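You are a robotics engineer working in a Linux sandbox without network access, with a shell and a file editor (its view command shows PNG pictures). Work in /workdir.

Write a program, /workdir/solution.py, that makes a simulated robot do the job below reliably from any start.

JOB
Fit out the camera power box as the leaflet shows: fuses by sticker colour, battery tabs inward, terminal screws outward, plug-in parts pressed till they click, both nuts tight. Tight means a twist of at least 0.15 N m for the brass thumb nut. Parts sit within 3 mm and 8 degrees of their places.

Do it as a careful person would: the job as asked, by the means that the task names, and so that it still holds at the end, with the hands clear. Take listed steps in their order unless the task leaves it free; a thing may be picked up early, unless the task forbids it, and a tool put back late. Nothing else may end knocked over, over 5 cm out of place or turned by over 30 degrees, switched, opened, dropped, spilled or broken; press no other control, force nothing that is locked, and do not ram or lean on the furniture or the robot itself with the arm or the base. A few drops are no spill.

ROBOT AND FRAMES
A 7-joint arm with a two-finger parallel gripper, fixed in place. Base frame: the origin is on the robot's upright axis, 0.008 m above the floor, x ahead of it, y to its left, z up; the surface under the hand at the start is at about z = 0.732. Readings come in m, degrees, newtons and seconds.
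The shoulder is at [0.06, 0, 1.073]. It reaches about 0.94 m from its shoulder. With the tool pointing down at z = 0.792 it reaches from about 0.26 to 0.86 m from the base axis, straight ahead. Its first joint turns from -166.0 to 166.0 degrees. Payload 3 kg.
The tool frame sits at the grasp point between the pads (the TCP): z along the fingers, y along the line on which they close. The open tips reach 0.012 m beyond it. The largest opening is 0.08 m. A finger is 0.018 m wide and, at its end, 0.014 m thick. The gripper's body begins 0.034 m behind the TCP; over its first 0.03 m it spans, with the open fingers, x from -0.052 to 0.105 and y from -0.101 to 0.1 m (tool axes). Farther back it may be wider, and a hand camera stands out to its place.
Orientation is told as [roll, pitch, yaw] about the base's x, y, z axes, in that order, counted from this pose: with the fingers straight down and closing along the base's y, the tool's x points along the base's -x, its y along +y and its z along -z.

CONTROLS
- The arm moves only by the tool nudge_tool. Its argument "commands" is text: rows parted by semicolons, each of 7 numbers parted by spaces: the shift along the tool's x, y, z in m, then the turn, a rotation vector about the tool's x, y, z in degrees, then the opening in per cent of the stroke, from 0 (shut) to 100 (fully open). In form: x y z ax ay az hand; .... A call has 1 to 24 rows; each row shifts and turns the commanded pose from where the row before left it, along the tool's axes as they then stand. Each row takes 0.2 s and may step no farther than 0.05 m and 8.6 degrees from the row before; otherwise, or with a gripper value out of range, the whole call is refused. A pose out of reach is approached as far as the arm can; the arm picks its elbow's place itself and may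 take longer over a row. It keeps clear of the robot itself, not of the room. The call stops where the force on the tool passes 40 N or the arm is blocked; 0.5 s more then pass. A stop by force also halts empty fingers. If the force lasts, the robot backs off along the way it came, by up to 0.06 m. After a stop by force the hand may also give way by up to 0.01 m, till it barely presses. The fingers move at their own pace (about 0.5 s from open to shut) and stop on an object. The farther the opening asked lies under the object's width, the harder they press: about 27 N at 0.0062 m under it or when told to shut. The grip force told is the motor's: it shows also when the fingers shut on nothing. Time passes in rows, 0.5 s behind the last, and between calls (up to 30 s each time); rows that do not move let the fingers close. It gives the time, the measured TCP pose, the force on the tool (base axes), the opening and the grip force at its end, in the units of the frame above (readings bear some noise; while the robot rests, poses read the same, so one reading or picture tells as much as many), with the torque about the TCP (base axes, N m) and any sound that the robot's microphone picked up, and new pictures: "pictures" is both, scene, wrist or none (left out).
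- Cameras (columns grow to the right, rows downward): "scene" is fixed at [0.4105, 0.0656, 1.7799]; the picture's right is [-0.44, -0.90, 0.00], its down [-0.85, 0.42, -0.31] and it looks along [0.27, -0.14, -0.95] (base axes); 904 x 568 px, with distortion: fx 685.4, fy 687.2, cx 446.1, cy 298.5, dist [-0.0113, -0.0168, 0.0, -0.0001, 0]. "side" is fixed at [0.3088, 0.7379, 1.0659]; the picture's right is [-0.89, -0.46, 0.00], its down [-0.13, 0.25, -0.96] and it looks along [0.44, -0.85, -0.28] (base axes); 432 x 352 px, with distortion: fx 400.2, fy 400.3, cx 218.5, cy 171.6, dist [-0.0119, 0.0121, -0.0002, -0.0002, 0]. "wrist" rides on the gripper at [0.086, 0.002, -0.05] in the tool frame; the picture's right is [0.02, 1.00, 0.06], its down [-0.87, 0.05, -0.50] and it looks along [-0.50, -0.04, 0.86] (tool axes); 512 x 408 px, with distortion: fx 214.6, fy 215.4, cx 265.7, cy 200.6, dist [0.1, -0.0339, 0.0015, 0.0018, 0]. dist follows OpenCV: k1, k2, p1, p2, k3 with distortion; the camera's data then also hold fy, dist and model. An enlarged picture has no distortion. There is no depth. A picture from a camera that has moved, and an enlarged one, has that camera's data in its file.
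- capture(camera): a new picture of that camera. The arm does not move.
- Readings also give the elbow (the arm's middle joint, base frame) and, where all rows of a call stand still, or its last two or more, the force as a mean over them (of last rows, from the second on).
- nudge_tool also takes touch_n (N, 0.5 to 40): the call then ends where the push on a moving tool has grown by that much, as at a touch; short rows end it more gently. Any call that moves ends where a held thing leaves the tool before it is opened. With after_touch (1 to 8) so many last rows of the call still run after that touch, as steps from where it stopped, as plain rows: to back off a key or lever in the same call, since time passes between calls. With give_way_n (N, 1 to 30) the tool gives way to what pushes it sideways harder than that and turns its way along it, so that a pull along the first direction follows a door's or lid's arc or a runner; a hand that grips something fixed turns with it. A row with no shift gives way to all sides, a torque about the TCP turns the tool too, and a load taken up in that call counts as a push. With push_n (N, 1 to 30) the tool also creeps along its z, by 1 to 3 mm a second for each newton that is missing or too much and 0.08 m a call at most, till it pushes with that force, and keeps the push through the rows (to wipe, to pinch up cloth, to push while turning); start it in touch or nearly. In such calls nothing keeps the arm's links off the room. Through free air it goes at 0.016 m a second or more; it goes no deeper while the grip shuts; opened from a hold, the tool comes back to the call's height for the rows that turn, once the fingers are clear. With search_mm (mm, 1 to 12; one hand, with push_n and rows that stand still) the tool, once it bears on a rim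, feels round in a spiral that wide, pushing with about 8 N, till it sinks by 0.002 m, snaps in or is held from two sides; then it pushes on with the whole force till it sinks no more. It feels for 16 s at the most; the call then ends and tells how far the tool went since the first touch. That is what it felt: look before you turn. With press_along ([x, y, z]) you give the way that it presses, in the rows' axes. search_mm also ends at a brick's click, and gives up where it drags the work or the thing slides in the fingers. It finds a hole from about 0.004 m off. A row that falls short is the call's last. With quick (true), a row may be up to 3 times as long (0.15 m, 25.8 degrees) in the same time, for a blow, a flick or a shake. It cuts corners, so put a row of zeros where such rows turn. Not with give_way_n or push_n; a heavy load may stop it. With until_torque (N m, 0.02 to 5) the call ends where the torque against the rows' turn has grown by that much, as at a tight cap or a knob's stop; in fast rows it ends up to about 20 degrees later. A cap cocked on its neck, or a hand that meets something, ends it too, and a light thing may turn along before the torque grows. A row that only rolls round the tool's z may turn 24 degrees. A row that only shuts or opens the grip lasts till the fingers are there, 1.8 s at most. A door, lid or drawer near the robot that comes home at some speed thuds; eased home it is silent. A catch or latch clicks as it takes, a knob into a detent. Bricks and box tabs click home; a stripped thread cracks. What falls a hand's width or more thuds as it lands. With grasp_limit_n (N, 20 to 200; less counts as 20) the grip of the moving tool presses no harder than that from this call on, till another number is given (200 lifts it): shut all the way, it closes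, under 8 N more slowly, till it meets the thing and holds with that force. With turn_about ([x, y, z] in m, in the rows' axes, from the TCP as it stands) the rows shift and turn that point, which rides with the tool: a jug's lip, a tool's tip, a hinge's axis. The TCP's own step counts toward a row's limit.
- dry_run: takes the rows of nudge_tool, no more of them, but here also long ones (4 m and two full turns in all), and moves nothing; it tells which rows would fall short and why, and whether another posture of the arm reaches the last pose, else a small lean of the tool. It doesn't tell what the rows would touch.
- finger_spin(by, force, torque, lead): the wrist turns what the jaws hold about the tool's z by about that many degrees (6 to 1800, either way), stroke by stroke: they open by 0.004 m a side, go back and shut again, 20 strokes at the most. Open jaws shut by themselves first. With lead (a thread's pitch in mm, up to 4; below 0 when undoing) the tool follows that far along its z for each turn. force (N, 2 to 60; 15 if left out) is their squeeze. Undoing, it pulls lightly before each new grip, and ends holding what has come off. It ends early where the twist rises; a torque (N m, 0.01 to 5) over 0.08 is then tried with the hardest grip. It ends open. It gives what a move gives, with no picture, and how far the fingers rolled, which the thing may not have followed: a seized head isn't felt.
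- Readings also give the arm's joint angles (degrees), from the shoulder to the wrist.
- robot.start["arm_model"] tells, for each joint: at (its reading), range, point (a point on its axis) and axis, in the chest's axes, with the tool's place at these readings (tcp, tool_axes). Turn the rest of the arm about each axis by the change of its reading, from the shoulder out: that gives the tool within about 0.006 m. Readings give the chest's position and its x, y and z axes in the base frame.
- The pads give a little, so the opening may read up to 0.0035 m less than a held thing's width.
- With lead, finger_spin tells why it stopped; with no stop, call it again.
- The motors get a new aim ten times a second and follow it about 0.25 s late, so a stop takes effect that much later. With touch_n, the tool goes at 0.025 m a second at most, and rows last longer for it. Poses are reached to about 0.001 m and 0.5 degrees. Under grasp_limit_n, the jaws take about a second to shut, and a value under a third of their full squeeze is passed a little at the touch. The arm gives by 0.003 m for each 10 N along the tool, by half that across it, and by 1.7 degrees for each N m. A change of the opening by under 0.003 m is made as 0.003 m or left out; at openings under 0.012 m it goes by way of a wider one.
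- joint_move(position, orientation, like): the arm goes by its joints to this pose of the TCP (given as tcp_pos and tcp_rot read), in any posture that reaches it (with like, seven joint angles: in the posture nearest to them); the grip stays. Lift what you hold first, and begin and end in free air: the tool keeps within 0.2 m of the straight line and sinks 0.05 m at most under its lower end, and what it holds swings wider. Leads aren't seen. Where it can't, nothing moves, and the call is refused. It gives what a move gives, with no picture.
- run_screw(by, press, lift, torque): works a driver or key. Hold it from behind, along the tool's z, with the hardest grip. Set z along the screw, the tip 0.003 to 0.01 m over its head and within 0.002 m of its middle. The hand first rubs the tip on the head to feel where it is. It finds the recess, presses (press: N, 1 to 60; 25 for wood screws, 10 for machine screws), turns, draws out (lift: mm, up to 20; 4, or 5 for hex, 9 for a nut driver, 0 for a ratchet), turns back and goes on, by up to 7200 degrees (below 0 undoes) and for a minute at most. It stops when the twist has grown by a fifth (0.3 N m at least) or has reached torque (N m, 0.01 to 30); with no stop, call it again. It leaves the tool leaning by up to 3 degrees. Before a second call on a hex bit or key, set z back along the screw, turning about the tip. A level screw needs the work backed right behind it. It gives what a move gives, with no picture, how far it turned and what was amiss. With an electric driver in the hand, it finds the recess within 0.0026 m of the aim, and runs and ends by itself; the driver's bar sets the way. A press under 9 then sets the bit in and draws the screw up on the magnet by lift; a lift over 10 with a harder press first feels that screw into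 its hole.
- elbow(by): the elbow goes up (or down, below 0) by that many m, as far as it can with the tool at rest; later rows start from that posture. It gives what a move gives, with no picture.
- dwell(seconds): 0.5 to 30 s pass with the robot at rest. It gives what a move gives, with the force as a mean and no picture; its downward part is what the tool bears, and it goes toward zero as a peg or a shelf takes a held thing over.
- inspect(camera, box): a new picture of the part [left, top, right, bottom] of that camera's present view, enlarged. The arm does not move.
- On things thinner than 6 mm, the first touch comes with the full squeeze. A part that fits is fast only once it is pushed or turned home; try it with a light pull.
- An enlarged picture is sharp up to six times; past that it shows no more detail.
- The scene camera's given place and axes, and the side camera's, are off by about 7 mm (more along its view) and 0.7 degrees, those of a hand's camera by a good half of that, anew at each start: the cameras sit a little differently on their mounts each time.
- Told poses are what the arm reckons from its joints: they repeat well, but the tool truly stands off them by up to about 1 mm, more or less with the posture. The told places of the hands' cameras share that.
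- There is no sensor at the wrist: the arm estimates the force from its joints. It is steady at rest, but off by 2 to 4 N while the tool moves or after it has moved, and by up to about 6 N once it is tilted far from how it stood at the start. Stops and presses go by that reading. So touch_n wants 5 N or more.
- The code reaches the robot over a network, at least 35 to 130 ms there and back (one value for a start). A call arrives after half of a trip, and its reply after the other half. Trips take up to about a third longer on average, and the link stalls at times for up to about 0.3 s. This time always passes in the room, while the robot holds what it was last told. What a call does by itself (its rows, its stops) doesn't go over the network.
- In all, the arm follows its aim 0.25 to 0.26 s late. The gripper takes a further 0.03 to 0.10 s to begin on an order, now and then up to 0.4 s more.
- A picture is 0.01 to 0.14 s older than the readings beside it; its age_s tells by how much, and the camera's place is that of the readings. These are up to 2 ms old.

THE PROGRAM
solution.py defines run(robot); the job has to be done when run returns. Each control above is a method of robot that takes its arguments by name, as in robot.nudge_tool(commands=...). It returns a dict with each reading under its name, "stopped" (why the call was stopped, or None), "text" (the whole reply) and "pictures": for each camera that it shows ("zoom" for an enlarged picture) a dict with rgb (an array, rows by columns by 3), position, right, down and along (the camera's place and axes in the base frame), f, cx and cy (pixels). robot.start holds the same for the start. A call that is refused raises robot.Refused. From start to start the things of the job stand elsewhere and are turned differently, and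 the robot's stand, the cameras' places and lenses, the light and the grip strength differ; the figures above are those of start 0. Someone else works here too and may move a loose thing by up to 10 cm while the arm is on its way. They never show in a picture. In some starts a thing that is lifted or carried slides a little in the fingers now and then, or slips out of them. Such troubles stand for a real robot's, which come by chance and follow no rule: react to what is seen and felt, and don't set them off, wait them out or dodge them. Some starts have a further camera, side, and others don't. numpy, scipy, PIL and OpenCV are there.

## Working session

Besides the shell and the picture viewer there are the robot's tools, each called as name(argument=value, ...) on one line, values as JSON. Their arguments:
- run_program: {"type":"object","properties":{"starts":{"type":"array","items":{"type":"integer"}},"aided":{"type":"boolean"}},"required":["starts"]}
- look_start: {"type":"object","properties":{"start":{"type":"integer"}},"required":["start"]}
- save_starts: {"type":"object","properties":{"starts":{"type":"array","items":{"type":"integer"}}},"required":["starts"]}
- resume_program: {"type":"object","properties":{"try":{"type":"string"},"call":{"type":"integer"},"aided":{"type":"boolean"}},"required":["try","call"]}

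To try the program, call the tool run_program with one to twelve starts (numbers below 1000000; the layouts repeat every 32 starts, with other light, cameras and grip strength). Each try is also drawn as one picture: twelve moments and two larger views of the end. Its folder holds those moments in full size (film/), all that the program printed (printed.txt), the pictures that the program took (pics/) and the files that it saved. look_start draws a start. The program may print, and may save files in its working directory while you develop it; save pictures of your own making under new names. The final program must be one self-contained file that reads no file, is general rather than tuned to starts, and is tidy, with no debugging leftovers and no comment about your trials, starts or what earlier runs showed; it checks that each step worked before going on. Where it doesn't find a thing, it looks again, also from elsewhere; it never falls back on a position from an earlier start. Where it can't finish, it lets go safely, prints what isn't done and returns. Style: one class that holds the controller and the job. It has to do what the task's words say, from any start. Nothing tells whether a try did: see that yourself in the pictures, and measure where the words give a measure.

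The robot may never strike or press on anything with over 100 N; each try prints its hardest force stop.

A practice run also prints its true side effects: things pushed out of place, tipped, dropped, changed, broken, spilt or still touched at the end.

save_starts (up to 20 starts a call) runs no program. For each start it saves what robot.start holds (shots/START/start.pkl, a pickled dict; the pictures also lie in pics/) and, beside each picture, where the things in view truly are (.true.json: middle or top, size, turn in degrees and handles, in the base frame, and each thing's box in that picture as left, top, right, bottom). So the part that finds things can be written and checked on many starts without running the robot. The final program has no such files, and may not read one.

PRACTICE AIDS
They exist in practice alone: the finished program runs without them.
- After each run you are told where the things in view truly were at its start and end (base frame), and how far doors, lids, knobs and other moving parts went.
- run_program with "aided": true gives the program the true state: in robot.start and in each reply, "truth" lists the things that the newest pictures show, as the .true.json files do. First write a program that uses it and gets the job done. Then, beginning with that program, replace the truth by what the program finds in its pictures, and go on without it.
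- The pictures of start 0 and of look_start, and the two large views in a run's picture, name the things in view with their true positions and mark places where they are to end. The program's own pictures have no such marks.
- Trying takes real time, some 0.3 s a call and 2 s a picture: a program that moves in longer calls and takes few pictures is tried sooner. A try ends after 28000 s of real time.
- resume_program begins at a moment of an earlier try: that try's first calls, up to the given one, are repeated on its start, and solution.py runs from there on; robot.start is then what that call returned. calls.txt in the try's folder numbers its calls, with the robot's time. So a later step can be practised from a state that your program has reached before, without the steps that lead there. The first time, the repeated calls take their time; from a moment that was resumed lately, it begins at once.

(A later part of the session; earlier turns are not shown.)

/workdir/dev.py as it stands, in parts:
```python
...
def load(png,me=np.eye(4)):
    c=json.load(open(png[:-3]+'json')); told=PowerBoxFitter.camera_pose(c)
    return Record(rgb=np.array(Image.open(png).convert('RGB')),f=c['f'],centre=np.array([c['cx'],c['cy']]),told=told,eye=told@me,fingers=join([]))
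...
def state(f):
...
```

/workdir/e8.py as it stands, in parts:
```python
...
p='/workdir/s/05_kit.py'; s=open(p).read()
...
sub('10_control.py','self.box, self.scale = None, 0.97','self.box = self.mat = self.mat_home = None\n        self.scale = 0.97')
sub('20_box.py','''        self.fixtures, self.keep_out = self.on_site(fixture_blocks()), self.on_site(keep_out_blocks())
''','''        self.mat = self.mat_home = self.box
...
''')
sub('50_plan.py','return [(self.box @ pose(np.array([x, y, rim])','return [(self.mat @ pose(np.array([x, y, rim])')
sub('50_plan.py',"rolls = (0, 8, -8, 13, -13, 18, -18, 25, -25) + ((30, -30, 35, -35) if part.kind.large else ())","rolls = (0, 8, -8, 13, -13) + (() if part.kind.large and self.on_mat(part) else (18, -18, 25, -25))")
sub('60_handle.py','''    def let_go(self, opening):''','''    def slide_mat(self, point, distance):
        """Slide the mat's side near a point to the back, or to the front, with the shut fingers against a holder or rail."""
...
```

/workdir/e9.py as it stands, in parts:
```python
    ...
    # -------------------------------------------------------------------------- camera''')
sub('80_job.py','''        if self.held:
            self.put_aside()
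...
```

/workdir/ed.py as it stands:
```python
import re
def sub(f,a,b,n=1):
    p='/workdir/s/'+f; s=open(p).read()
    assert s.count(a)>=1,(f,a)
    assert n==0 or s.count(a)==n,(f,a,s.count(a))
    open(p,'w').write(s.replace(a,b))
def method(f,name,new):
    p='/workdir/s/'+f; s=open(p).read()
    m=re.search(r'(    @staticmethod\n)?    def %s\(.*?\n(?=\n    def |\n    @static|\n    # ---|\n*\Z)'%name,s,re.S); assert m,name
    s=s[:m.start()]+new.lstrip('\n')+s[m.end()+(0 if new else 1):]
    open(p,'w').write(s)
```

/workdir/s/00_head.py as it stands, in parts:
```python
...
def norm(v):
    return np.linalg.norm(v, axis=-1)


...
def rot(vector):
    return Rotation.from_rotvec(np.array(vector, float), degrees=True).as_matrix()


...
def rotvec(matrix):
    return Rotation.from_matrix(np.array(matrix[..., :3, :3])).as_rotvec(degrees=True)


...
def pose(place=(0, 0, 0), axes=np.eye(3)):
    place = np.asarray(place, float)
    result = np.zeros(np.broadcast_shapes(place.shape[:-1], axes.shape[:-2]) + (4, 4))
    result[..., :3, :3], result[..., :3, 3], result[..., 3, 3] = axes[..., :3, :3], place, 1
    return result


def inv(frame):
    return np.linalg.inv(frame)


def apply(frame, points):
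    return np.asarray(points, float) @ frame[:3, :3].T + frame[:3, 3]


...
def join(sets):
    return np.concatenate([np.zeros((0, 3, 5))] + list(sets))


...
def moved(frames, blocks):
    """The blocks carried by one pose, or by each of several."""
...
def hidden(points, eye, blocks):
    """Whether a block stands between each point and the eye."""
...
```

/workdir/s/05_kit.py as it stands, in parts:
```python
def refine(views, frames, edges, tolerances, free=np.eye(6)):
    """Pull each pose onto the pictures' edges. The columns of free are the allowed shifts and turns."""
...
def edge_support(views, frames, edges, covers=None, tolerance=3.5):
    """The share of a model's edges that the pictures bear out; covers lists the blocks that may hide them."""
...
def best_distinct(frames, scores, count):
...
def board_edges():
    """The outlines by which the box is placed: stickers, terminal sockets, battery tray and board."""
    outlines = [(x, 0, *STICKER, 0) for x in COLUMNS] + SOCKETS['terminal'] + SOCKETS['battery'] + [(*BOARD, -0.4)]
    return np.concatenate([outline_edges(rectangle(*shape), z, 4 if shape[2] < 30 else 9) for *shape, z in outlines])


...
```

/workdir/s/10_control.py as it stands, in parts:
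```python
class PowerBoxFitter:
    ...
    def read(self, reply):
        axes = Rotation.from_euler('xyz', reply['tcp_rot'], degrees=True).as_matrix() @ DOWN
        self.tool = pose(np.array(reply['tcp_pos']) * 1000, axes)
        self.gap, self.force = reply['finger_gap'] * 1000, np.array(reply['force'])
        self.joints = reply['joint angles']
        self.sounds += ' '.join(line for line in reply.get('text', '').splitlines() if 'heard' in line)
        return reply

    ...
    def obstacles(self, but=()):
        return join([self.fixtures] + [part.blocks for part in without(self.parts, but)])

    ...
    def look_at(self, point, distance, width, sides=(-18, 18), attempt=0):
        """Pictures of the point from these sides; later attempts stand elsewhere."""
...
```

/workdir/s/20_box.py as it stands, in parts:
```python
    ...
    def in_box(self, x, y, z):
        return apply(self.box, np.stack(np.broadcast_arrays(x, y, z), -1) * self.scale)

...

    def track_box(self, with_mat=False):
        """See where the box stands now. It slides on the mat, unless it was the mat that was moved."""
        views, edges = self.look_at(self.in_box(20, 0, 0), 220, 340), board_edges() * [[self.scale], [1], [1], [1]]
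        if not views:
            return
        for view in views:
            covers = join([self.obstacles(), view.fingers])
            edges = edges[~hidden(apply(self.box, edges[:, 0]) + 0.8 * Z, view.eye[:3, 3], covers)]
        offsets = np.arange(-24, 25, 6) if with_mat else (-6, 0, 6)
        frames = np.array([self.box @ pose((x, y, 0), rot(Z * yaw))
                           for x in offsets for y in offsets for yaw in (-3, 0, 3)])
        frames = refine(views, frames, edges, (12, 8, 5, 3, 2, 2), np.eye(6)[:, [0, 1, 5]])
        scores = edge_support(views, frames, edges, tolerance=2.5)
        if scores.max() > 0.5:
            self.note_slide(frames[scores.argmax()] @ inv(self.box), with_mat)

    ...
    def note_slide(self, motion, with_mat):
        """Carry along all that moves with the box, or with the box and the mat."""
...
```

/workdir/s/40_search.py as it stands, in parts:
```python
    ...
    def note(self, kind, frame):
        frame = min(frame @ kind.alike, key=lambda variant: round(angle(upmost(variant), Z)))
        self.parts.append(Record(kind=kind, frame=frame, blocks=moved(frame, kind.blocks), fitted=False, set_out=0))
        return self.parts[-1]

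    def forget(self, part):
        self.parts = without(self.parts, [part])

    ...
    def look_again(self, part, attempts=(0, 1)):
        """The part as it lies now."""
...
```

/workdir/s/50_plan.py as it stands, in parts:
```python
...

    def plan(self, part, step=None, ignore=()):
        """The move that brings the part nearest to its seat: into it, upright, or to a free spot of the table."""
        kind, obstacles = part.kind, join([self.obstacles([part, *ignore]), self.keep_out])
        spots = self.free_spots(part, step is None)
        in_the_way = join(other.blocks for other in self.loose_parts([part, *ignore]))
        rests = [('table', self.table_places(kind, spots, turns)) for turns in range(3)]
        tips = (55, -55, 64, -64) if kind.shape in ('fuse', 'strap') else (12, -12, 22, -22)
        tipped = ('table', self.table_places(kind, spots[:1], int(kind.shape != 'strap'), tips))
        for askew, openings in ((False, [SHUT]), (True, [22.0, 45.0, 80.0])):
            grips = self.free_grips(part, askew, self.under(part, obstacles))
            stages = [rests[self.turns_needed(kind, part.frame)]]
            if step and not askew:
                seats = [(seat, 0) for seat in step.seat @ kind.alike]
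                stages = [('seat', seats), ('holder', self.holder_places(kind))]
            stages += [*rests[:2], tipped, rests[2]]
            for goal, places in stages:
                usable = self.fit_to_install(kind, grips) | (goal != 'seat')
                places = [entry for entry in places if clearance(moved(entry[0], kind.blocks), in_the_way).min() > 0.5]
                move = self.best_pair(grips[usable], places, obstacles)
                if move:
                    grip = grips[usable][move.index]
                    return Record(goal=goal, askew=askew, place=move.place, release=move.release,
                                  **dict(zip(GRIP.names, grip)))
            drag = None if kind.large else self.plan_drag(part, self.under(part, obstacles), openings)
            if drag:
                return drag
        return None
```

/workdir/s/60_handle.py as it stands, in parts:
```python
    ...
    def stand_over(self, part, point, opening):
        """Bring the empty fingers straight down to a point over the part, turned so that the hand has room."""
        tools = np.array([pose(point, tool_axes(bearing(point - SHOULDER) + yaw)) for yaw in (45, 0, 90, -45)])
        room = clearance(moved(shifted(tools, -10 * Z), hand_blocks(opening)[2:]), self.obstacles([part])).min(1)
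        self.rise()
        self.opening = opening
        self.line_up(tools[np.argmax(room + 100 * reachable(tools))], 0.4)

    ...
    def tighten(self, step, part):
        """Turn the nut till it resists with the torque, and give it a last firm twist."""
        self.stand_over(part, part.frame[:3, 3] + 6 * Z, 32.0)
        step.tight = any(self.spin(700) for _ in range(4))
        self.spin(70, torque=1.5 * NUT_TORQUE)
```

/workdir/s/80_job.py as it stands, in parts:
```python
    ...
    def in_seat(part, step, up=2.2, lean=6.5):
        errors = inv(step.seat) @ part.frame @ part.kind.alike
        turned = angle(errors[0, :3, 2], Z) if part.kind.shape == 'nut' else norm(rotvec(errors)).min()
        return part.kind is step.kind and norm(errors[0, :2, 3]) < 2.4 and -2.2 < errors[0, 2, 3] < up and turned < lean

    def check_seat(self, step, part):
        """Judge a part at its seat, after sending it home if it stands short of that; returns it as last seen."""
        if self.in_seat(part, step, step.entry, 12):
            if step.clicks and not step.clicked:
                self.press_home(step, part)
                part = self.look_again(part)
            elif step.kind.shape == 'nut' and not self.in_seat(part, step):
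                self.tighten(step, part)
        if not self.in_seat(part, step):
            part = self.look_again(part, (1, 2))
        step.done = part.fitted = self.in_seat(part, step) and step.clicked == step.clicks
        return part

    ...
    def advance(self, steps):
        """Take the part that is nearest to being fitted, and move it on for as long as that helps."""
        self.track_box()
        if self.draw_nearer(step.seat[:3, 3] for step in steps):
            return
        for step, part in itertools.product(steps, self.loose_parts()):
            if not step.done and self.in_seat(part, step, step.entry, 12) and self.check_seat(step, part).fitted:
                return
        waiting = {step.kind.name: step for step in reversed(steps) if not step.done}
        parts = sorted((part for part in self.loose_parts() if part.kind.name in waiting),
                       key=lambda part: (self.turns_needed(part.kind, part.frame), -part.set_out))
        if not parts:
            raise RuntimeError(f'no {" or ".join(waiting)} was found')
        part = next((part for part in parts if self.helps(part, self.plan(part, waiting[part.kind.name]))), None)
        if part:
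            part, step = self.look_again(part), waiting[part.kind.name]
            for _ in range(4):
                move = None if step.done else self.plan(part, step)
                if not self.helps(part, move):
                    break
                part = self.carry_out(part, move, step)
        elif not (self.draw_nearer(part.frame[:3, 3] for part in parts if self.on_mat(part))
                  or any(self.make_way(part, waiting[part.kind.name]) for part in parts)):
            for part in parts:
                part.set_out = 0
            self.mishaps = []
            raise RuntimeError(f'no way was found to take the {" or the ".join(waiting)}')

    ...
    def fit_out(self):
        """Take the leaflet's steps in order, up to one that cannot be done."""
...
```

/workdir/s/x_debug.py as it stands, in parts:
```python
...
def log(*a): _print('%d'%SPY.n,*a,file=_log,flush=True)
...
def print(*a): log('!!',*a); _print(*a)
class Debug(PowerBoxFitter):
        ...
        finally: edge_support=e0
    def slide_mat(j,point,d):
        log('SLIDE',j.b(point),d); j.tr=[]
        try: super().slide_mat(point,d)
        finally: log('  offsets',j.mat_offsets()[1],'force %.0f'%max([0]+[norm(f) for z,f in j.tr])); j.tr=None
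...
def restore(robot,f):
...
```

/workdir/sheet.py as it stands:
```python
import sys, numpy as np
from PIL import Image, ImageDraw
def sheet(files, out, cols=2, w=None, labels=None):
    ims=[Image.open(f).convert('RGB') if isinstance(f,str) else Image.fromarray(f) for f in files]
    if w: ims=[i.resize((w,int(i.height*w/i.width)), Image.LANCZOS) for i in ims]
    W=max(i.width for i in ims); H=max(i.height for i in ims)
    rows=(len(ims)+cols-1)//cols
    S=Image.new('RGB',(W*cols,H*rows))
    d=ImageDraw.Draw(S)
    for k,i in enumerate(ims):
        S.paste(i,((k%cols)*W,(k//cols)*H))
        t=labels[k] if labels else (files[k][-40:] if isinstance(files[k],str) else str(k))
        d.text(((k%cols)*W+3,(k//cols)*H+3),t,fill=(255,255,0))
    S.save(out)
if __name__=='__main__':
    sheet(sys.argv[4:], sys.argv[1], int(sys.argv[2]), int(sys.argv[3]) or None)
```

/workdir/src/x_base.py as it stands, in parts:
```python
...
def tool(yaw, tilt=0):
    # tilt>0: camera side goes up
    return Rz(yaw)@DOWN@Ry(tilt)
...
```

```bash
cd /workdir && grep -h " BOX" runs/04[389]*/log.txt | awk '{print $NF}' | sort | uniq -c | tr '\n' ' '; echo; grep -h " BOX" runs/04[389]*/log.txt | tr -d '[],' | awk '$NF>0.5 && ($3*$3+$4*$4>1.5)' | tr '\n' ';'; echo; grep -h -E "spin 70" runs/04[89]*/log.txt | cut -d' ' -f6- | cut -c1-60 | sed -E "s/'([0-9]*)[0-9][0-9]\.0'/\1xx/; s/'[0-9]\.0'/x/" | sort | uniq -c
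python - <<'E'
from ed import *
method('20_box.py','track_box','''    def match_box(self, views, reach, step):
        """The box's best pose within so many steps of where it was, and its score."""
        edges = board_edges() * [[self.scale], [1], [1], [1]]
        for view in views:
            covers = join([self.obstacles(), view.fingers])
            edges = edges[~hidden(apply(self.box, edges[:, 0]) + 0.8 * Z, view.eye[:3, 3], covers)]
        grid = np.mgrid[-reach:reach + 1, -reach:reach + 1, -2:3].reshape(3, -1).T * step
        frames, level = self.box @ pose(grid * (1, 1, 0), rot(grid * Z * 0.7)), np.eye(6)[:, [0, 1, 5]]
        frames = refine(views, frames, edges[::3], (12, 8), level)
        frames = best_distinct(frames, edge_support(views, frames, edges[::3]), 30)
        frames = refine(views, np.array([self.box, *frames]), edges, (8, 5, 3, 2, 2), level)
        scores = edge_support(views, frames, edges, tolerance=2.5)
        return frames[scores.argmax()], scores.max()

    def track_box(self, with_mat=False):
        """See where the box stands now. It slides on the mat, unless it was the mat that was moved."""
        for attempt, (reach, step, width, least) in enumerate(((4, 6, 340, 0.65), (13, 8, 480, 0.3))):
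            views = self.look_at(self.in_box(20, 0, 0), 0.65 * width, width, attempt=attempt)
            frame, score = self.match_box(views, reach, step) if views else (None, 0)
            if score > least:
                self.note_slide(frame @ inv(self.box), with_mat)
                return
        raise RuntimeError('the box is no longer where it was')
''')
sub('80_job.py',"""        if self.in_seat(part, step, step.entry, 12):
            if step.clicks and not step.clicked:""","""        if not self.in_seat(part, step, step.entry, 12):
            self.track_box()
        if self.in_seat(part, step, step.entry, 12):
            if step.clicks and not step.clicked:""")
sub('80_job.py',"""        if not self.in_seat(part, step):
            part = self.look_again(part, (1, 2))""","""        if not self.in_seat(part, step):
            self.track_box()
            part = self.look_again(part, (1, 2))""")
sub('50_plan.py',"""        kind, obstacles = part.kind, join([self.obstacles([part, *ignore]), self.keep_out])
""","""        kind, obstacles = part.kind, join([self.obstacles([part, *ignore]), self.keep_out])
        if kind.shape == 'nut' and any(norm((part.frame - stud.seat)[:3, 3]) < 8 for stud in self.steps if stud.kind is kind):
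            return None
""")
sub('50_plan.py',"""        if kind.shape == 'nut' and any(norm((part.frame - stud.seat)[:3, 3]) < 8 for stud in self.steps if stud.kind is kind):
            return None
""","""        if self.is_threaded(part):
            return None
""")
sub('50_plan.py',"""    def plan(self, part, step=None""",'''    def is_threaded(self, part):
        """Whether the part is a nut on a stud, which would take the box along if it were lifted."""
        offsets = [(part.frame - step.seat)[:3, 3] for step in self.steps if step.kind.shape == 'nut']
        return part.kind.shape == 'nut' and norm(offsets).min() < 8

    def plan(self, part, step=None''')
sub('60_handle.py',"""        self.stand_over(part, part.frame[:3, 3] + 6 * Z, 32.0)
""","""        self.track_box()
        self.stand_over(part, np.append(step.seat[:2, 3], part.frame[2, 3] + 6), 32.0)
""")
E
cat > e5.py <<'E'
from dev import *
for r,st,a,b in (('049_start64','0260',262,264),('049_start70',None,0,0),('049_start65',None,0,0)):
    f='runs/%s/%s_state.pkl'%(r,st) if st else sorted(glob.glob('runs/%s/*state.pkl'%r))[-1]
    j,D=state(f); n=int(f.split('/')[-1][:4]); P=[p for p in (glob.glob('runs/%s/pics/%03d_zoom.png'%(r,k)) for k in range(n+1,n+9)) if p][:2]
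    V=[load(p[0],j.mount_error) for p in P]; B=j.box.copy()
    for d,y in (((0,0,0),0),((5,11,0),2),((22,-20,0),-8),((45,3,0),0),((68,0,0),0),((-60,70,0),10)):
        j.note_slide(B@pose(d,rot(Z*y))@inv(j.box),False); o=[]
        for a in ((4,6),(13,8)):
            t=time.time(); F,s=j.match_box(V,*a); o.append('%.1f %.2f %.1fs'%(norm((F-B)[:3,3]),s,time.time()-t))
        print(r,d,y,o)
E
python e5.py
```

```text
     11 0.00      11 0.01       2 0.74      12 0.75      39 0.76      65 0.77      90 0.78      98 0.79     113 0.80     146 0.81      74 0.82      30 0.83      21 0.84       3 0.85 
215   BOX 3.4 -4.57 3.5 0.79;305   BOX 0.48 -1.73 0.22 0.79;1525   BOX -0.43 1.33 -0.26 0.76;1632   BOX 0.05 -2.41 -0.02 0.78;144   BOX 2.6 -1.54 3.13 0.82;1069   BOX 0.09 1.36 -0.01 0.78;1177   BOX -0.19 -1.27 0.02 0.79;200   BOX 2.31 -5.04 3.36 0.81;1170   BOX -0.14 1.65 -0.01 0.76;1197   BOX -0.36 1.5 -0.43 0.76;196   BOX 3.58 -4.88 3.71 0.80;1110   BOX -1.63 -2.66 -2.79 0.78;144   BOX 2.42 -1.44 3.32 0.84;943   BOX -3.3 -1.47 -2.76 0.80;212   BOX 3.26 -4.43 3.49 0.78;1324   BOX -2.6 -2.58 -3.02 0.75;267   BOX -2.24 2.96 -3.33 0.81;1126   BOX 2.45 -0.46 1.41 0.74;1152   BOX 1.53 -4.57 0.73 0.75;
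     16 spin 70 [x] ['stopped: the twist at the wrist rose to th
     20 spin 70 [xx] ['stopped: the twist at the wrist rose to t
     21 spin 70 [xx] []
     13 spin 700 [1xx] ['stopped: the twist at the wrist rose to
      4 spin 700 [2xx] ['stopped: the twist at the wrist rose to
     11 spin 700 [4xx] ['stopped: the twist at the wrist rose to
      5 spin 700 [5xx] ['stopped: the twist at the wrist rose to
      3 spin 700 [6xx] ['stopped: the twist at the wrist rose to
      5 spin 700 [7xx] []
     12 spin 700 [x] ['stopped: the twist at the wrist rose to t
      9 spin 700 [xx] ['stopped: the twist at the wrist rose to 
049_start64 (0, 0, 0) 0 ['2.1 0.61 0.4s', '0.8 0.58 1.7s']
049_start64 (5, 11, 0) 2 ['2.2 0.61 0.2s', '28.2 0.65 1.6s']
049_start64 (22, -20, 0) -8 ['25.5 0.67 0.2s', '28.2 0.73 1.3s']
049_start64 (45, 3, 0) 0 ['21.1 0.54 0.2s', '53.1 0.66 1.6s']
049_start64 (68, 0, 0) 0 ['38.4 0.51 0.2s', '36.3 0.64 1.7s']
049_start64 (-60, 70, 0) 10 ['135.5 0.34 0.3s', '2.1 0.61 1.8s']Traceback (most recent call last):
  File "/workdir/e5.py", line 9, in <module>
    t=time.time(); F,s=j.match_box(V,*a); o.append('%.1f %.2f %.1fs'%(norm((F-B)[:3,3]),s,time.time()-t))
                       ~~~~~~~~~~~^^^^^^
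  File "/workdir/lib.py", line 874, in match_box
    frames = refine(views, frames, edges[::3], (12, 8), level)
  File "/workdir/lib.py", line 388, in refine
    step = np.linalg.solve(free.T @ matrix @ free, free.T @ pull)[..., 0] @ free.T
                                                   ~~~~~~~^~~~~~
ValueError: matmul: Input operand 1 does not have enough dimensions (has 0, gufunc core with signature (n?,k),(k,m?)->(n?,m?) requires 1)
```

```bash
cd /workdir && ls runs/049_start70/pics | wc -l; ls runs/049_start70/pics | sort -n | tail -3; grep -c inspect runs/049_start70/calls.txt; ls runs/049_start64/pics | grep -E "^2[56]._zoom.png" | tr '\n' ' '; grep inspect runs/049_start70/calls.txt | head -4; ls runs/049_start70/pics | grep zoom.png | head -4
```

```text
458
1081_zoom.png
1083_zoom.json
1083_zoom.png
226
265_zoom.png 267_zoom.png 269_zoom.png 2 1.9 s inspect
4 3.9 s inspect
6 7.0 s inspect
8 9.5 s inspect
002_zoom.png
004_zoom.png
007_zoom.png
009_zoom.png
```

```bash
cd /workdir && cat >> dev.py <<'E'
def pics(r):
    c=[int(l.split()[0]) for l in open('runs/%s/calls.txt'%r) if 'inspect' in l]
    return dict(zip(c,sorted(glob.glob('runs/%s/pics/*_zoom.png'%r),key=lambda p:int(p.split('/')[-1].split('_')[0]))))
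E
python - <<'E'
s=open('/workdir/e5.py').read()
s=s.replace("P=[p for p in (glob.glob('runs/%s/pics/%03d_zoom.png'%(r,k)) for k in range(n+1,n+9)) if p][:2]","P=[[p] for k,p in pics(r).items() if k>n][:2]")
open('/workdir/e5.py','w').write(s)
E
python e5.py
```

```text
049_start64 (0, 0, 0) 0 ['0.4 0.79 0.5s', '0.4 0.79 3.2s']
049_start64 (5, 11, 0) 2 ['0.4 0.79 0.5s', '0.4 0.79 3.1s']
049_start64 (22, -20, 0) -8 ['0.4 0.79 0.5s', '0.4 0.79 2.9s']
049_start64 (45, 3, 0) 0 ['32.8 0.66 0.4s', '0.4 0.80 2.8s']
049_start64 (68, 0, 0) 0 ['65.6 0.60 0.4s', '0.4 0.80 3.4s']
049_start64 (-60, 70, 0) 10 ['59.4 0.21 0.5s', '0.4 0.79 2.6s']
049_start70 (0, 0, 0) 0 ['0.1 0.78 0.4s', '0.1 0.78 2.0s']
049_start70 (5, 11, 0) 2 ['0.1 0.79 0.3s', '0.1 0.79 2.1s']
049_start70 (22, -20, 0) -8 ['0.1 0.78 0.4s', '0.1 0.78 2.2s']
049_start70 (45, 3, 0) 0 ['33.1 0.59 0.5s', '0.1 0.78 2.2s']
049_start70 (68, 0, 0) 0 ['66.3 0.55 0.4s', '0.1 0.77 2.2s']
049_start70 (-60, 70, 0) 10 ['70.4 0.21 0.2s', '0.1 0.75 1.4s']
049_start65 (0, 0, 0) 0 ['0.1 0.79 0.4s', '0.1 0.79 2.3s']
049_start65 (5, 11, 0) 2 ['0.1 0.79 0.4s', '0.1 0.79 2.2s']
049_start65 (22, -20, 0) -8 ['0.1 0.78 0.3s', '0.1 0.78 1.9s']
049_start65 (45, 3, 0) 0 ['31.9 0.62 0.3s', '0.1 0.78 1.8s']
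049_start65 (68, 0, 0) 0 ['63.8 0.62 0.3s', '0.1 0.77 1.8s']
049_start65 (-60, 70, 0) 10 ['80.0 0.19 0.3s', '0.1 0.76 1.5s']
```

```bash
cd /workdir && python - <<'E'
from ed import *
sub('20_box.py',"340, 0.65)","340, 0.7)")
s=open('s/x_debug.py').read()
a=s.index("    def track_box"); b=s.index("    def slide_mat")
s=s[:a]+"""    def match_box(j,v,r,st):
        F,s=super().match_box(v,r,st); d=inv(j.box)@F; log('  BOX'+'2'*(r>4),d[:2,3].round(2).tolist(),rotvec(d)[2].round(2),'%.2f'%s); return F,s
"""+s[b:]
open('s/x_debug.py','w').write(s)
E
cat > s/x_t.py <<'E'
def run(robot):
    j=restore(robot,'/workdir/runs/049_start64/0260_state.pkl'); j.aim=j.tool.copy(); j.opening=j.gap
    st=j.groups[3][0]
    j.forget(min(j.parts,key=lambda p:norm(p.frame[:3,3]-j.in_box(300,-84,-4))))
    try:
        j.check_seat(st,j.look_again(j.note(st.kind,st.seat))); log('done',st.done)
        j.match_box(j.look_at(j.in_box(20,0,0),312,480,attempt=1),13,8)
        s0=j.spin; j.spin=lambda t,s=60,torque=.2: s0(t,s,0.07 if s==15 else torque)
        j.groups=j.groups[:5]; j.fit_out(); log([(s.done,s.tight) for s in j.steps[:6]])
    except Exception: log(traceback.format_exc())
E
./mk s/x_t.py
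```

```text
1904 solution.py
```

resume_program(try="049_start64", call=284)

```text
start 64: the program ran to its end; ended at 1106 s after 335 calls; force stops 0; side effects: psu strap is still touched; picture: runs/051_start64/film.png
truly, at the start (base frame, m): stand-by battery middle [0.741, -0.416, 0.766], turned 170.0 degrees; battery strap middle [0.628, -0.403, 0.753], turned 87.0 degrees; orange fuse middle [0.733, 0.228, 0.744], turned -131.0 degrees; terminal block middle [0.54, 0.314, 0.739], turned 101.0 degrees; purple fuse middle [0.777, 0.293, 0.741], turned 87.0 degrees; terminal block middle [0.508, 0.102, 0.739], turned 22.0 degrees; red fuse middle [0.668, 0.18, 0.744], turned 140.0 degrees; terminal block middle [0.65, 0.278, 0.749], turned 37.0 degrees; red fuse middle [0.685, 0.082, 0.752], turned -94.0 degrees; terminal block middle [0.575, 0.277, 0.749], turned -84.0 degrees; orange fuse middle [0.737, 0.262, 0.744], turned 152.0 degrees; terminal block middle [0.648, 0.097, 0.749], turned 129.0 degrees; purple fuse middle [0.732, 0.185, 0.744], turned 154.0 degrees; terminal block middle [0.59, 0.212, 0.749], turned 50.0 degrees; relay middle [0.685, -0.301, 0.755], turned 40.0 degrees; supply module middle [0.821, 0.094, 0.756], turned 173.0 degrees
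truly, at the end (base frame, m): stand-by battery middle [0.755, -0.183, 0.77], turned -87.0 degrees; battery strap middle [0.755, -0.185, 0.8], turned 93.0 degrees; orange fuse middle [0.733, 0.228, 0.744], turned -131.0 degrees; terminal block middle [0.54, 0.314, 0.739], turned 101.0 degrees; purple fuse middle [0.777, 0.293, 0.741], turned 87.0 degrees; terminal block middle [0.508, 0.102, 0.739], turned 22.0 degrees; red fuse middle [0.668, 0.18, 0.744], turned 140.0 degrees; terminal block middle [0.65, 0.278, 0.749], turned 37.0 degrees; red fuse middle [0.685, 0.082, 0.752], turned -94.0 degrees; terminal block middle [0.575, 0.277, 0.749], turned -84.0 degrees; orange fuse middle [0.737, 0.262, 0.744], turned 152.0 degrees; terminal block middle [0.648, 0.097, 0.749], turned 129.0 degrees; purple fuse middle [0.732, 0.185, 0.744], turned 154.0 degrees; terminal block middle [0.59, 0.212, 0.749], turned 50.0 degrees; relay middle [0.685, -0.301, 0.755], turned 40.0 degrees; supply module middle [0.749, -0.03, 0.76], turned 92.0 degrees
Trying again: the nut is no longer where it was
Trying again: the hand met something on its way down
Trying again: the hand met something on its way down
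Trying again: the hand met something on its way down
Trying again: the hand met something on its way down
Trying again: no way was found to take the nut
Trying again: the hand met something on its way down
Trying again: the hand met something on its way down
Trying again: the hand met something on its way down
Trying again: the hand met something on its way down
Trying again: no way was found to take the nut
Trying again: the hand met something on its way down
```

```bash
cd /workdir && cat $(ls -dt runs/*/ | head -1)log.txt | cut -c1-160
```

```text
264   study [51. 95. 60.] nut 0.56 up [-0.0, 0.0, 1.0] moved [-1.  11.4  1.5] 6
268   BOX [8.69, 6.63] 6.02 0.76
268 done True
272   BOX2 [0.51, 0.01] 0.05 0.64
276   BOX [-0.02, -0.16] -0.0 0.79
280   study [ 398. -164.   -5.] nut 0.78 up [0.0, 0.0, 1.0] moved [-0.1  0.1 -0. ] 8
280 MOVE nut [ 398. -164.   -5.] seat t-0/r-0>t-0/r-0 cx o8,8 [173.  95.  60.] t=622
291   feel_in True calls 6 [ 1.2  0.9 -1.5] [ 5.4 -3.3 -2. ]
292     spin 900 ['140.0'] ['stopped: the grip shut on nothing']
293     spin 900 ['0.0'] ['stopped: the jaws are shut, and hold nothing']
297   study [173.  95.  60.] nut 0.00 
301   study [173.  95.  60.] nut 0.00 
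301 !! Trying again: the nut is no longer where it was
305   BOX [-0.08, -0.29] -0.1 0.80
305 search
311   study [187.  64.  -4.] nut 0.54 up [-1.0, -0.09, 0.03]
321 search end, missing []
325   BOX [0.18, 0.22] 0.01 0.78
329   study [184.  60.   2.] nut 0.52 up [0.09, -1.0, 0.03] moved [ 0.3 -0.2  0. ] 1
329 MOVE nut [184.  60.   2.] table t-29/r1>t-24/r-0 cz o5,8 [ 240. -180.  -12.] t=710
331   gap 20.1 for 15.0 short [ 0.2  1.2 48.1] [-1.1  1.2  3.6]
331 !! Trying again: the hand met something on its way down
336   BOX [-0.2, -0.09] 0.0 0.80
336 search
348 search end, missing []
352   BOX [-0.18, 0.16] -0.0 0.79
356   study [185.  59.   2.] nut 0.53 up [-0.97, -0.25, 0.02] moved [-0.1 -0.   0.9] 9
356 MOVE nut [185.  59.   3.] table t30/r-1>t16/r0 cz o5,8 [ 240. -180.  -12.] t=749
358   gap 19.8 for 15.0 short [ 0.7  1.2 44.1] [-0.7  0.7  2.2]
358 !! Trying again: the hand met something on its way down
363   BOX [0.17, -0.23] -0.01 0.79
363 search
375 search end, missing []
379   BOX [0.14, 0.04] -0.01 0.80
383   study [184.  60.   3.] nut 0.52 up [0.07, -1.0, 0.02] moved [ 0.1  0.3 -0.2] 10
383 MOVE nut [184.  60.   3.] table t-36/r1>t-32/r0 cz o5,8 [ 240. -180.  -12.] t=787
385   gap 19.8 for 15.0 short [-0.4  0.9 47.5] [-1.4  1.4  2.1]
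385 !! Trying again: the hand met something on its way down
390   BOX [-0.01, -0.02] 0.01 0.79
390 search
404 search end, missing []
408   BOX [0.0, 0.03] 0.01 0.78
412   study [184.  60.   3.] nut 0.51 up [0.17, -0.98, 0.02] moved [-0.2  0.2 -0.6] 6
412 MOVE nut [184.  60.   2.] table t34/r-1>t24/r-0 cz o4,9 [ 240. -180.  -12.] t=829
414   gap 19.1 for 15.0 short [ 0.3  0.4 45.7] [-0.4  1.9  2.8]
414 !! Trying again: the hand met something on its way down
419   BOX [-0.07, 0.08] 0.0 0.76
419 search
433 search end, missing []
437   BOX [-0.13, 0.02] -0.0 0.79
437 !! Trying again: no way was found to take the nut
441   BOX [0.04, -0.04] -0.01 0.78
441 search
453 search end, missing []
457   BOX [0.16, 0.11] 0.03 0.79
461   study [184.  60.   2.] nut 0.53 up [1.0, 0.0, -0.0] moved [ 0.   0.2 -0.1] 10
461 MOVE nut [184.  60.   2.] table t35/r0>t35/r-0 cz o5,8 [ 240. -180.  -12.] t=899
463   gap 19.8 for 15.0 short [ 0.7  1.  47.2] [-1.1  0.8  1.4]
463 !! Trying again: the hand met something on its way down
468   BOX [-0.25, -0.1] -0.01 0.78
468 search
482 search end, missing []
486   BOX [0.09, 0.37] 0.01 0.78
490   study [184.  60.   2.] nut 0.54 up [-0.97, -0.23, 0.02] moved [ 0.2 -0.5  0.8] 13
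490 MOVE nut [184.  59.   3.] table t-29/r1>t-16/r-0 cz o5,8 [ 210. -180.  -12.] t=940
492   gap 19.8 for 15.0 short [ 0.   0.7 47.7] [-1.   0.2  2.2]
492 !! Trying again: the hand met something on its way down
497   BOX [0.26, -0.38] -0.02 0.80
497 search
511 search end, missing []
515   BOX [-0.23, 0.11] 0.03 0.79
519   study [184.  60.   3.] nut 0.51 up [1.0, -0.0, -0.0] moved [-0.5  0.4 -0.9] 13
519 MOVE nut [184.  60.   2.] table t35/r0>t35/r0 cz o5,8 [ 240. -180.  -12.] t=981
521   gap 19.5 for 15.0 short [-0.   0.9 47.4] [-0.8  0.8  1.3]
521 !! Trying again: the hand met something on its way down
526   BOX [-0.05, 0.12] -0.01 0.79
526 search
538 search end, missing []
542   BOX [0.01, -0.19] -0.0 0.79
546   study [184.  60.   2.] nut 0.53 up [1.0, 0.05, -0.0] moved [-0.  -0.2  0.8] 3
546 MOVE nut [184.  60.   3.] table t-35/r-0>t-32/r0 cz o5,8 [ 240. -180.  -12.] t=1023
548   gap 20.5 for 15.0 short [ 0.7  0.4 47.2] [-1.8  1.6  1.5]
548 !! Trying again: the hand met something on its way down
553   BOX [0.23, -0.11] 0.0 0.77
553 search
565 search end, missing []
569   BOX [-0.08, -0.02] 0.0 0.79
569 !! Trying again: no way was found to take the nut
573   BOX [-0.13, 0.07] 0.01 0.79
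573 search
585 search end, missing []
589   BOX [0.07, 0.14] -0.05 0.79
593   study [184.  60.   3.] nut 0.53 up [1.0, 0.0, -0.0] moved [ 0.3 -0.1 -0.3] 3
593 MOVE nut [184.  60.   2.] table t35/r0>t35/r0 cz o5,8 [ 240. -180.  -12.] t=1100
595   gap 19.5 for 15.0 short [-0.1  0.3 46.4] [-0.5  2.   1.9]
595 !! Trying again: the hand met something on its way down
595 [(True, False), (True, False), (True, False), (True, False), (False, False), (False, False)]
```

```bash
cd /workdir && ls && wc -l s/*.py && cat s/60_handle.py
```

```text
a.txt
b.txt
dev.py
e1.py
e2.py
e3.py
e4.py
e5.py
e6.py
e7.py
e8.py
e9.py
ed.py
f1.py
f10.py
f11.py
f12.py
f2.py
f3.py
f4.py
f5.py
f6.py
f7.py
f8.py
f9.py
fits.pkl
g1.py
g10.py
g11.py
g2.py
g3.py
g4.py
g5.py
g6.py
g7.py
g8.py
g9.py
geo.py
geo0.pkl
h1.py
h2.py
h3.py
h4.py
h5.py
h6.py
i1.py
i2.py
i3.py
i4.py
i5.py
i6.py
i7.py
last.py
lib.py
log.txt
m1.py
mk
n1.py
n2.py
n3.py
n4.py
n5.py
n6.py
n7.py
n8.py
n9.py
old
old_route.txt
p1.py
pics
runs
s
s_021
s_bak8
sheet.py
shots
solution.py
src
start0
t.png
t2.png
v
   375 s/00_head.py
   168 s/05_kit.py
   211 s/10_control.py
   160 s/20_box.py
   140 s/30_parts.py
   112 s/40_search.py
   241 s/50_plan.py
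   164 s/60_handle.py
   223 s/80_job.py
     2 s/99_tail.py
   100 s/x_debug.py
    53 s/x_gather.py
    17 s/x_hand.py
    13 s/x_spy.py
    10 s/x_t.py
  1989 total
    # -------------------------------------------------------------------------- handling

    def lose_hold(self):
        name, self.held = self.held.kind.name, None
        raise RuntimeError(f'the {name} slipped out of the fingers')

    def pick(self, part, move):
        closing = move.tool[:3, 1]
        upward = unit(Z - closing * closing[2])
        depth = corners(part.blocks)[:, 2].max() - corners(moved(move.tool, hand_blocks(move.opening)[:2]))[:, 2].min()
        self.rise()
        self.opening = move.opening
        self.line_up(shifted(move.tool, upward * (depth + 3)), 0.08 * (move.opening - move.width))
        if all(self.creep(move.tool) > 1.5 for _ in range(2)):
            self.mishaps.append(move.tool)
            raise RuntimeError(f'the fingers did not get round the {part.kind.name}')
        short = (inv(self.tool) @ move.tool)[:3, 3] * (1, 0, 1)
        self.set_fingers(0, gently=move.askew)
        width = np.ptp(part.kind.hull @ move.hold[1, :3])
        if self.gap < 2 or not move.askew and abs(self.gap + 1 - width) > 2.5:
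            self.mishaps.append(move.tool)
            raise RuntimeError(f'the fingers did not take the {part.kind.name}')
        self.forget(part)
        self.held = Record(kind=part.kind, frame=shifted(move.hold, short))
        self.move(shifted(self.aim, 6 * Z), 3)
        if move.askew:
            self.move(shifted(self.aim, 10 * Z), 5)
            self.set_fingers(0)

    def drag(self, part, move):
        """Slide the part along under the finger tips; returns it as it is seen afterwards."""
        self.rise()
        self.opening = move.opening
        self.line_up(shifted(move.tool, 3 * Z), 0.5)
        path = [self.aim] * 3
        for corner in shifted(move.path, Z * (self.aim - move.tool)[2, 3]):
            path += list(between(path[-1], corner, 4.5, 5.1))
        self.follow(path, push_n=6)
        self.forget(part)
        dragged = self.note(part.kind, self.tool @ move.hold)
        self.move(shifted(self.aim, 8 * Z), 4)
        self.track_box()
        dragged = self.look_again(dragged)
        change = inv(part.frame) @ dragged.frame @ part.kind.alike
        if norm(change[0, :3, 3]) < 2 and norm(rotvec(change)).min() < 10:
            self.mishaps.append(move.tool)
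            raise RuntimeError(f'the {part.kind.name} did not follow the fingers')
        return dragged

    def slide_mat(self, point, distance):
        """Slide the mat's side near a point to the back (or front), with the shut fingers against a holder or rail."""
        way, tools = np.sign(distance) * self.mat[:3, 1], []
        for x, y, _, depth, _ in SOCKETS['fuse holder'] + SOCKETS['terminal holder'] + RAILS:
            middle = apply(self.mat, np.array([x, y, MAT]) * self.scale) + 13.8 * Z
            tools += [pose(middle - way * (depth / 2 + finger + 3), self.mat[:3, :3] @ tool_axes(yaw))
                      for yaw, finger in ((0, 14.5), (90, 8.75), (180, 14.5), (270, 8.75))]
        tools = np.array(tools)[reachable(np.array(tools))]
        merit = self.room_for(tools, np.zeros(len(tools)), self.obstacles())[0] - 0.002 * norm(tools[:, :3, 3] - point)
        if merit.max(initial=-np.inf) == -np.inf:
            raise RuntimeError('there is no room to take hold of the mat')
        tool = tools[merit.argmax()]
        self.rise()
        self.opening = SHUT
        self.line_up(shifted(tool, 12 * Z), 0.5)
        if self.creep(tool) > 2:
            self.mishaps.append(tool)
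            raise RuntimeError('the fingers did not get down to the mat')
        # A push bends the arm down, which would pin the mat to the table unless the hand rises as it takes the load.
        loaded = shifted(tool, 10 * way + Z * (4 if distance > 0 else 0))
        self.follow([*between(self.aim, loaded, 3), *between(loaded, shifted(loaded, way * abs(distance)), 3)])
        self.follow(between(self.aim, shifted(self.tool, -4 * way), 4))
        self.note_slide(pose(0.65 * way * ((self.tool - tool)[:3, 3] @ way)), True)
        self.track_box(True)
        for part in self.loose_parts():
            if not self.on_mat(part) and clearance(part.blocks, self.fixtures[1:]).min() < 3:
                self.forget(part)
        self.unsure = True

    def let_go(self, opening):
        """Open the fingers where they are and draw them up; returns the part as it should now lie."""
        part, self.held = self.note(self.held.kind, self.tool @ self.held.frame), None
        self.set_fingers(max(opening, self.gap + 3.2))
        self.rise()
        return part

    def feel_in(self, place, entry, touch):
        """Lower the part into an opening, trying round about till it goes in; returns whether it did."""
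        target = place @ inv(self.held.frame)
        for x, y in TRIALS:
            trial = shifted(target, levelled(place)[:3, :3] @ (x, y, 0))
            if (x, y) == (0, 0):
                self.line_up(shifted(trial, Z * (entry + 3)))
            else:
                self.run_path([shifted(self.aim, 2 * Z), shifted(trial, Z * (entry + 2))])
            self.creep(shifted(trial, -0.8 * Z), 1.5, touch)
            if self.tool[2, 3] - target[2, 3] < np.clip(entry - 4, 1.8, 8):
                return True
        return False

    def press(self, force, travel):
        """Push straight down, giving way to the sides, till a click; returns whether there was one."""
        self.sounds, rest, lowest = '', self.force, self.tool[2, 3] - travel
        self.creep(shifted(self.aim, -travel * Z), 2, 6)
        for _ in range(20):
            push = self.force - rest
            if 'snap' in self.sounds or push[2] > force or self.tool[2, 3] < lowest:
                break
            sideways = 0.08 * (push - push.clip(-1.5, 1.5)) * (1, 1, 0)
            deeper = np.clip((force - push[2]) / 5, 1, 2.5)
            if self.follow(between(self.aim, shifted(self.aim, sideways - Z * deeper), 1.3)):
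                break
        self.follow(between(self.aim, shifted(self.tool, -0.5 * Z), 4))
        return 'snap' in self.sounds

    def plug_in(self, step, place):
        """Feel for the socket and push the part in; returns whether it went in."""
        target = place @ inv(self.held.frame)
        for reach in (3, 5):
            self.line_up(shifted(target, Z * (step.entry + 7)))
            self.sounds = ''
            self.creep(target, 2, 6)
            if 'snap' not in self.sounds:
                self.follow([self.aim] * 4, push_n=28, search_mm=reach, press_along=(-self.aim[2, :3]).tolist())
            step.clicked, offset = 'snap' in self.sounds, (self.tool - target)[:3, 3]
            if step.clicked or offset[2] < step.entry - 2 and norm(offset[:2]) < 2:
                return True
        return False

    def stand_over(self, part, point, opening):
        """Bring the empty fingers straight down to a point over the part, turned so that the hand has room."""
        tools = np.array([pose(point, tool_axes(bearing(point - SHOULDER) + yaw)) for yaw in (45, 0, 90, -45)])
        room = clearance(moved(shifted(tools, -10 * Z), hand_blocks(opening)[2:]), self.obstacles([part])).min(1)
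        self.rise()
        self.opening = opening
        self.line_up(tools[np.argmax(room + 100 * reachable(tools))], 0.4)

    def press_home(self, step, part):
        """Press on a part that stands in its socket with the shut fingers."""
        self.stand_over(part, apply(step.seat, Z * (step.kind.half[2] + step.entry + 15)), SHUT)
        step.clicked = self.press(33, step.entry + 5)

    def spin(self, turn, squeeze=60, torque=NUT_TORQUE):
        """Turn the nut between the fingers, then unwind the wrist; returns whether the nut has become tight."""
        reply = self.read(self.robot.finger_spin(by=turn, force=squeeze, torque=torque, lead=1.0))
        self.aim, self.opening = self.tool.copy(), self.gap
        self.follow([self.aim @ pose(axes=rot(-Z * back)) for back in np.arange(8, self.joints[6] - 50, 8)])
        return 'torque asked' in reply['text']

    def start_nut(self, step, place):
        """Set the nut on its stud and run it down, but not so far that it tips the strap."""
        if not self.feel_in(shifted(place, 6 * Z), step.entry - 6, 6):
            return False
        self.held = None
        for _ in range(2):
            self.spin(900, 15)
        return True

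    def tighten(self, step, part):
        """Turn the nut till it resists with the torque, and give it a last firm twist."""
        self.track_box()
        self.stand_over(part, np.append(step.seat[:2, 3], part.frame[2, 3] + 6), 32.0)
        step.tight = any(self.spin(700) for _ in range(4))
        self.spin(70, torque=1.5 * NUT_TORQUE)
```

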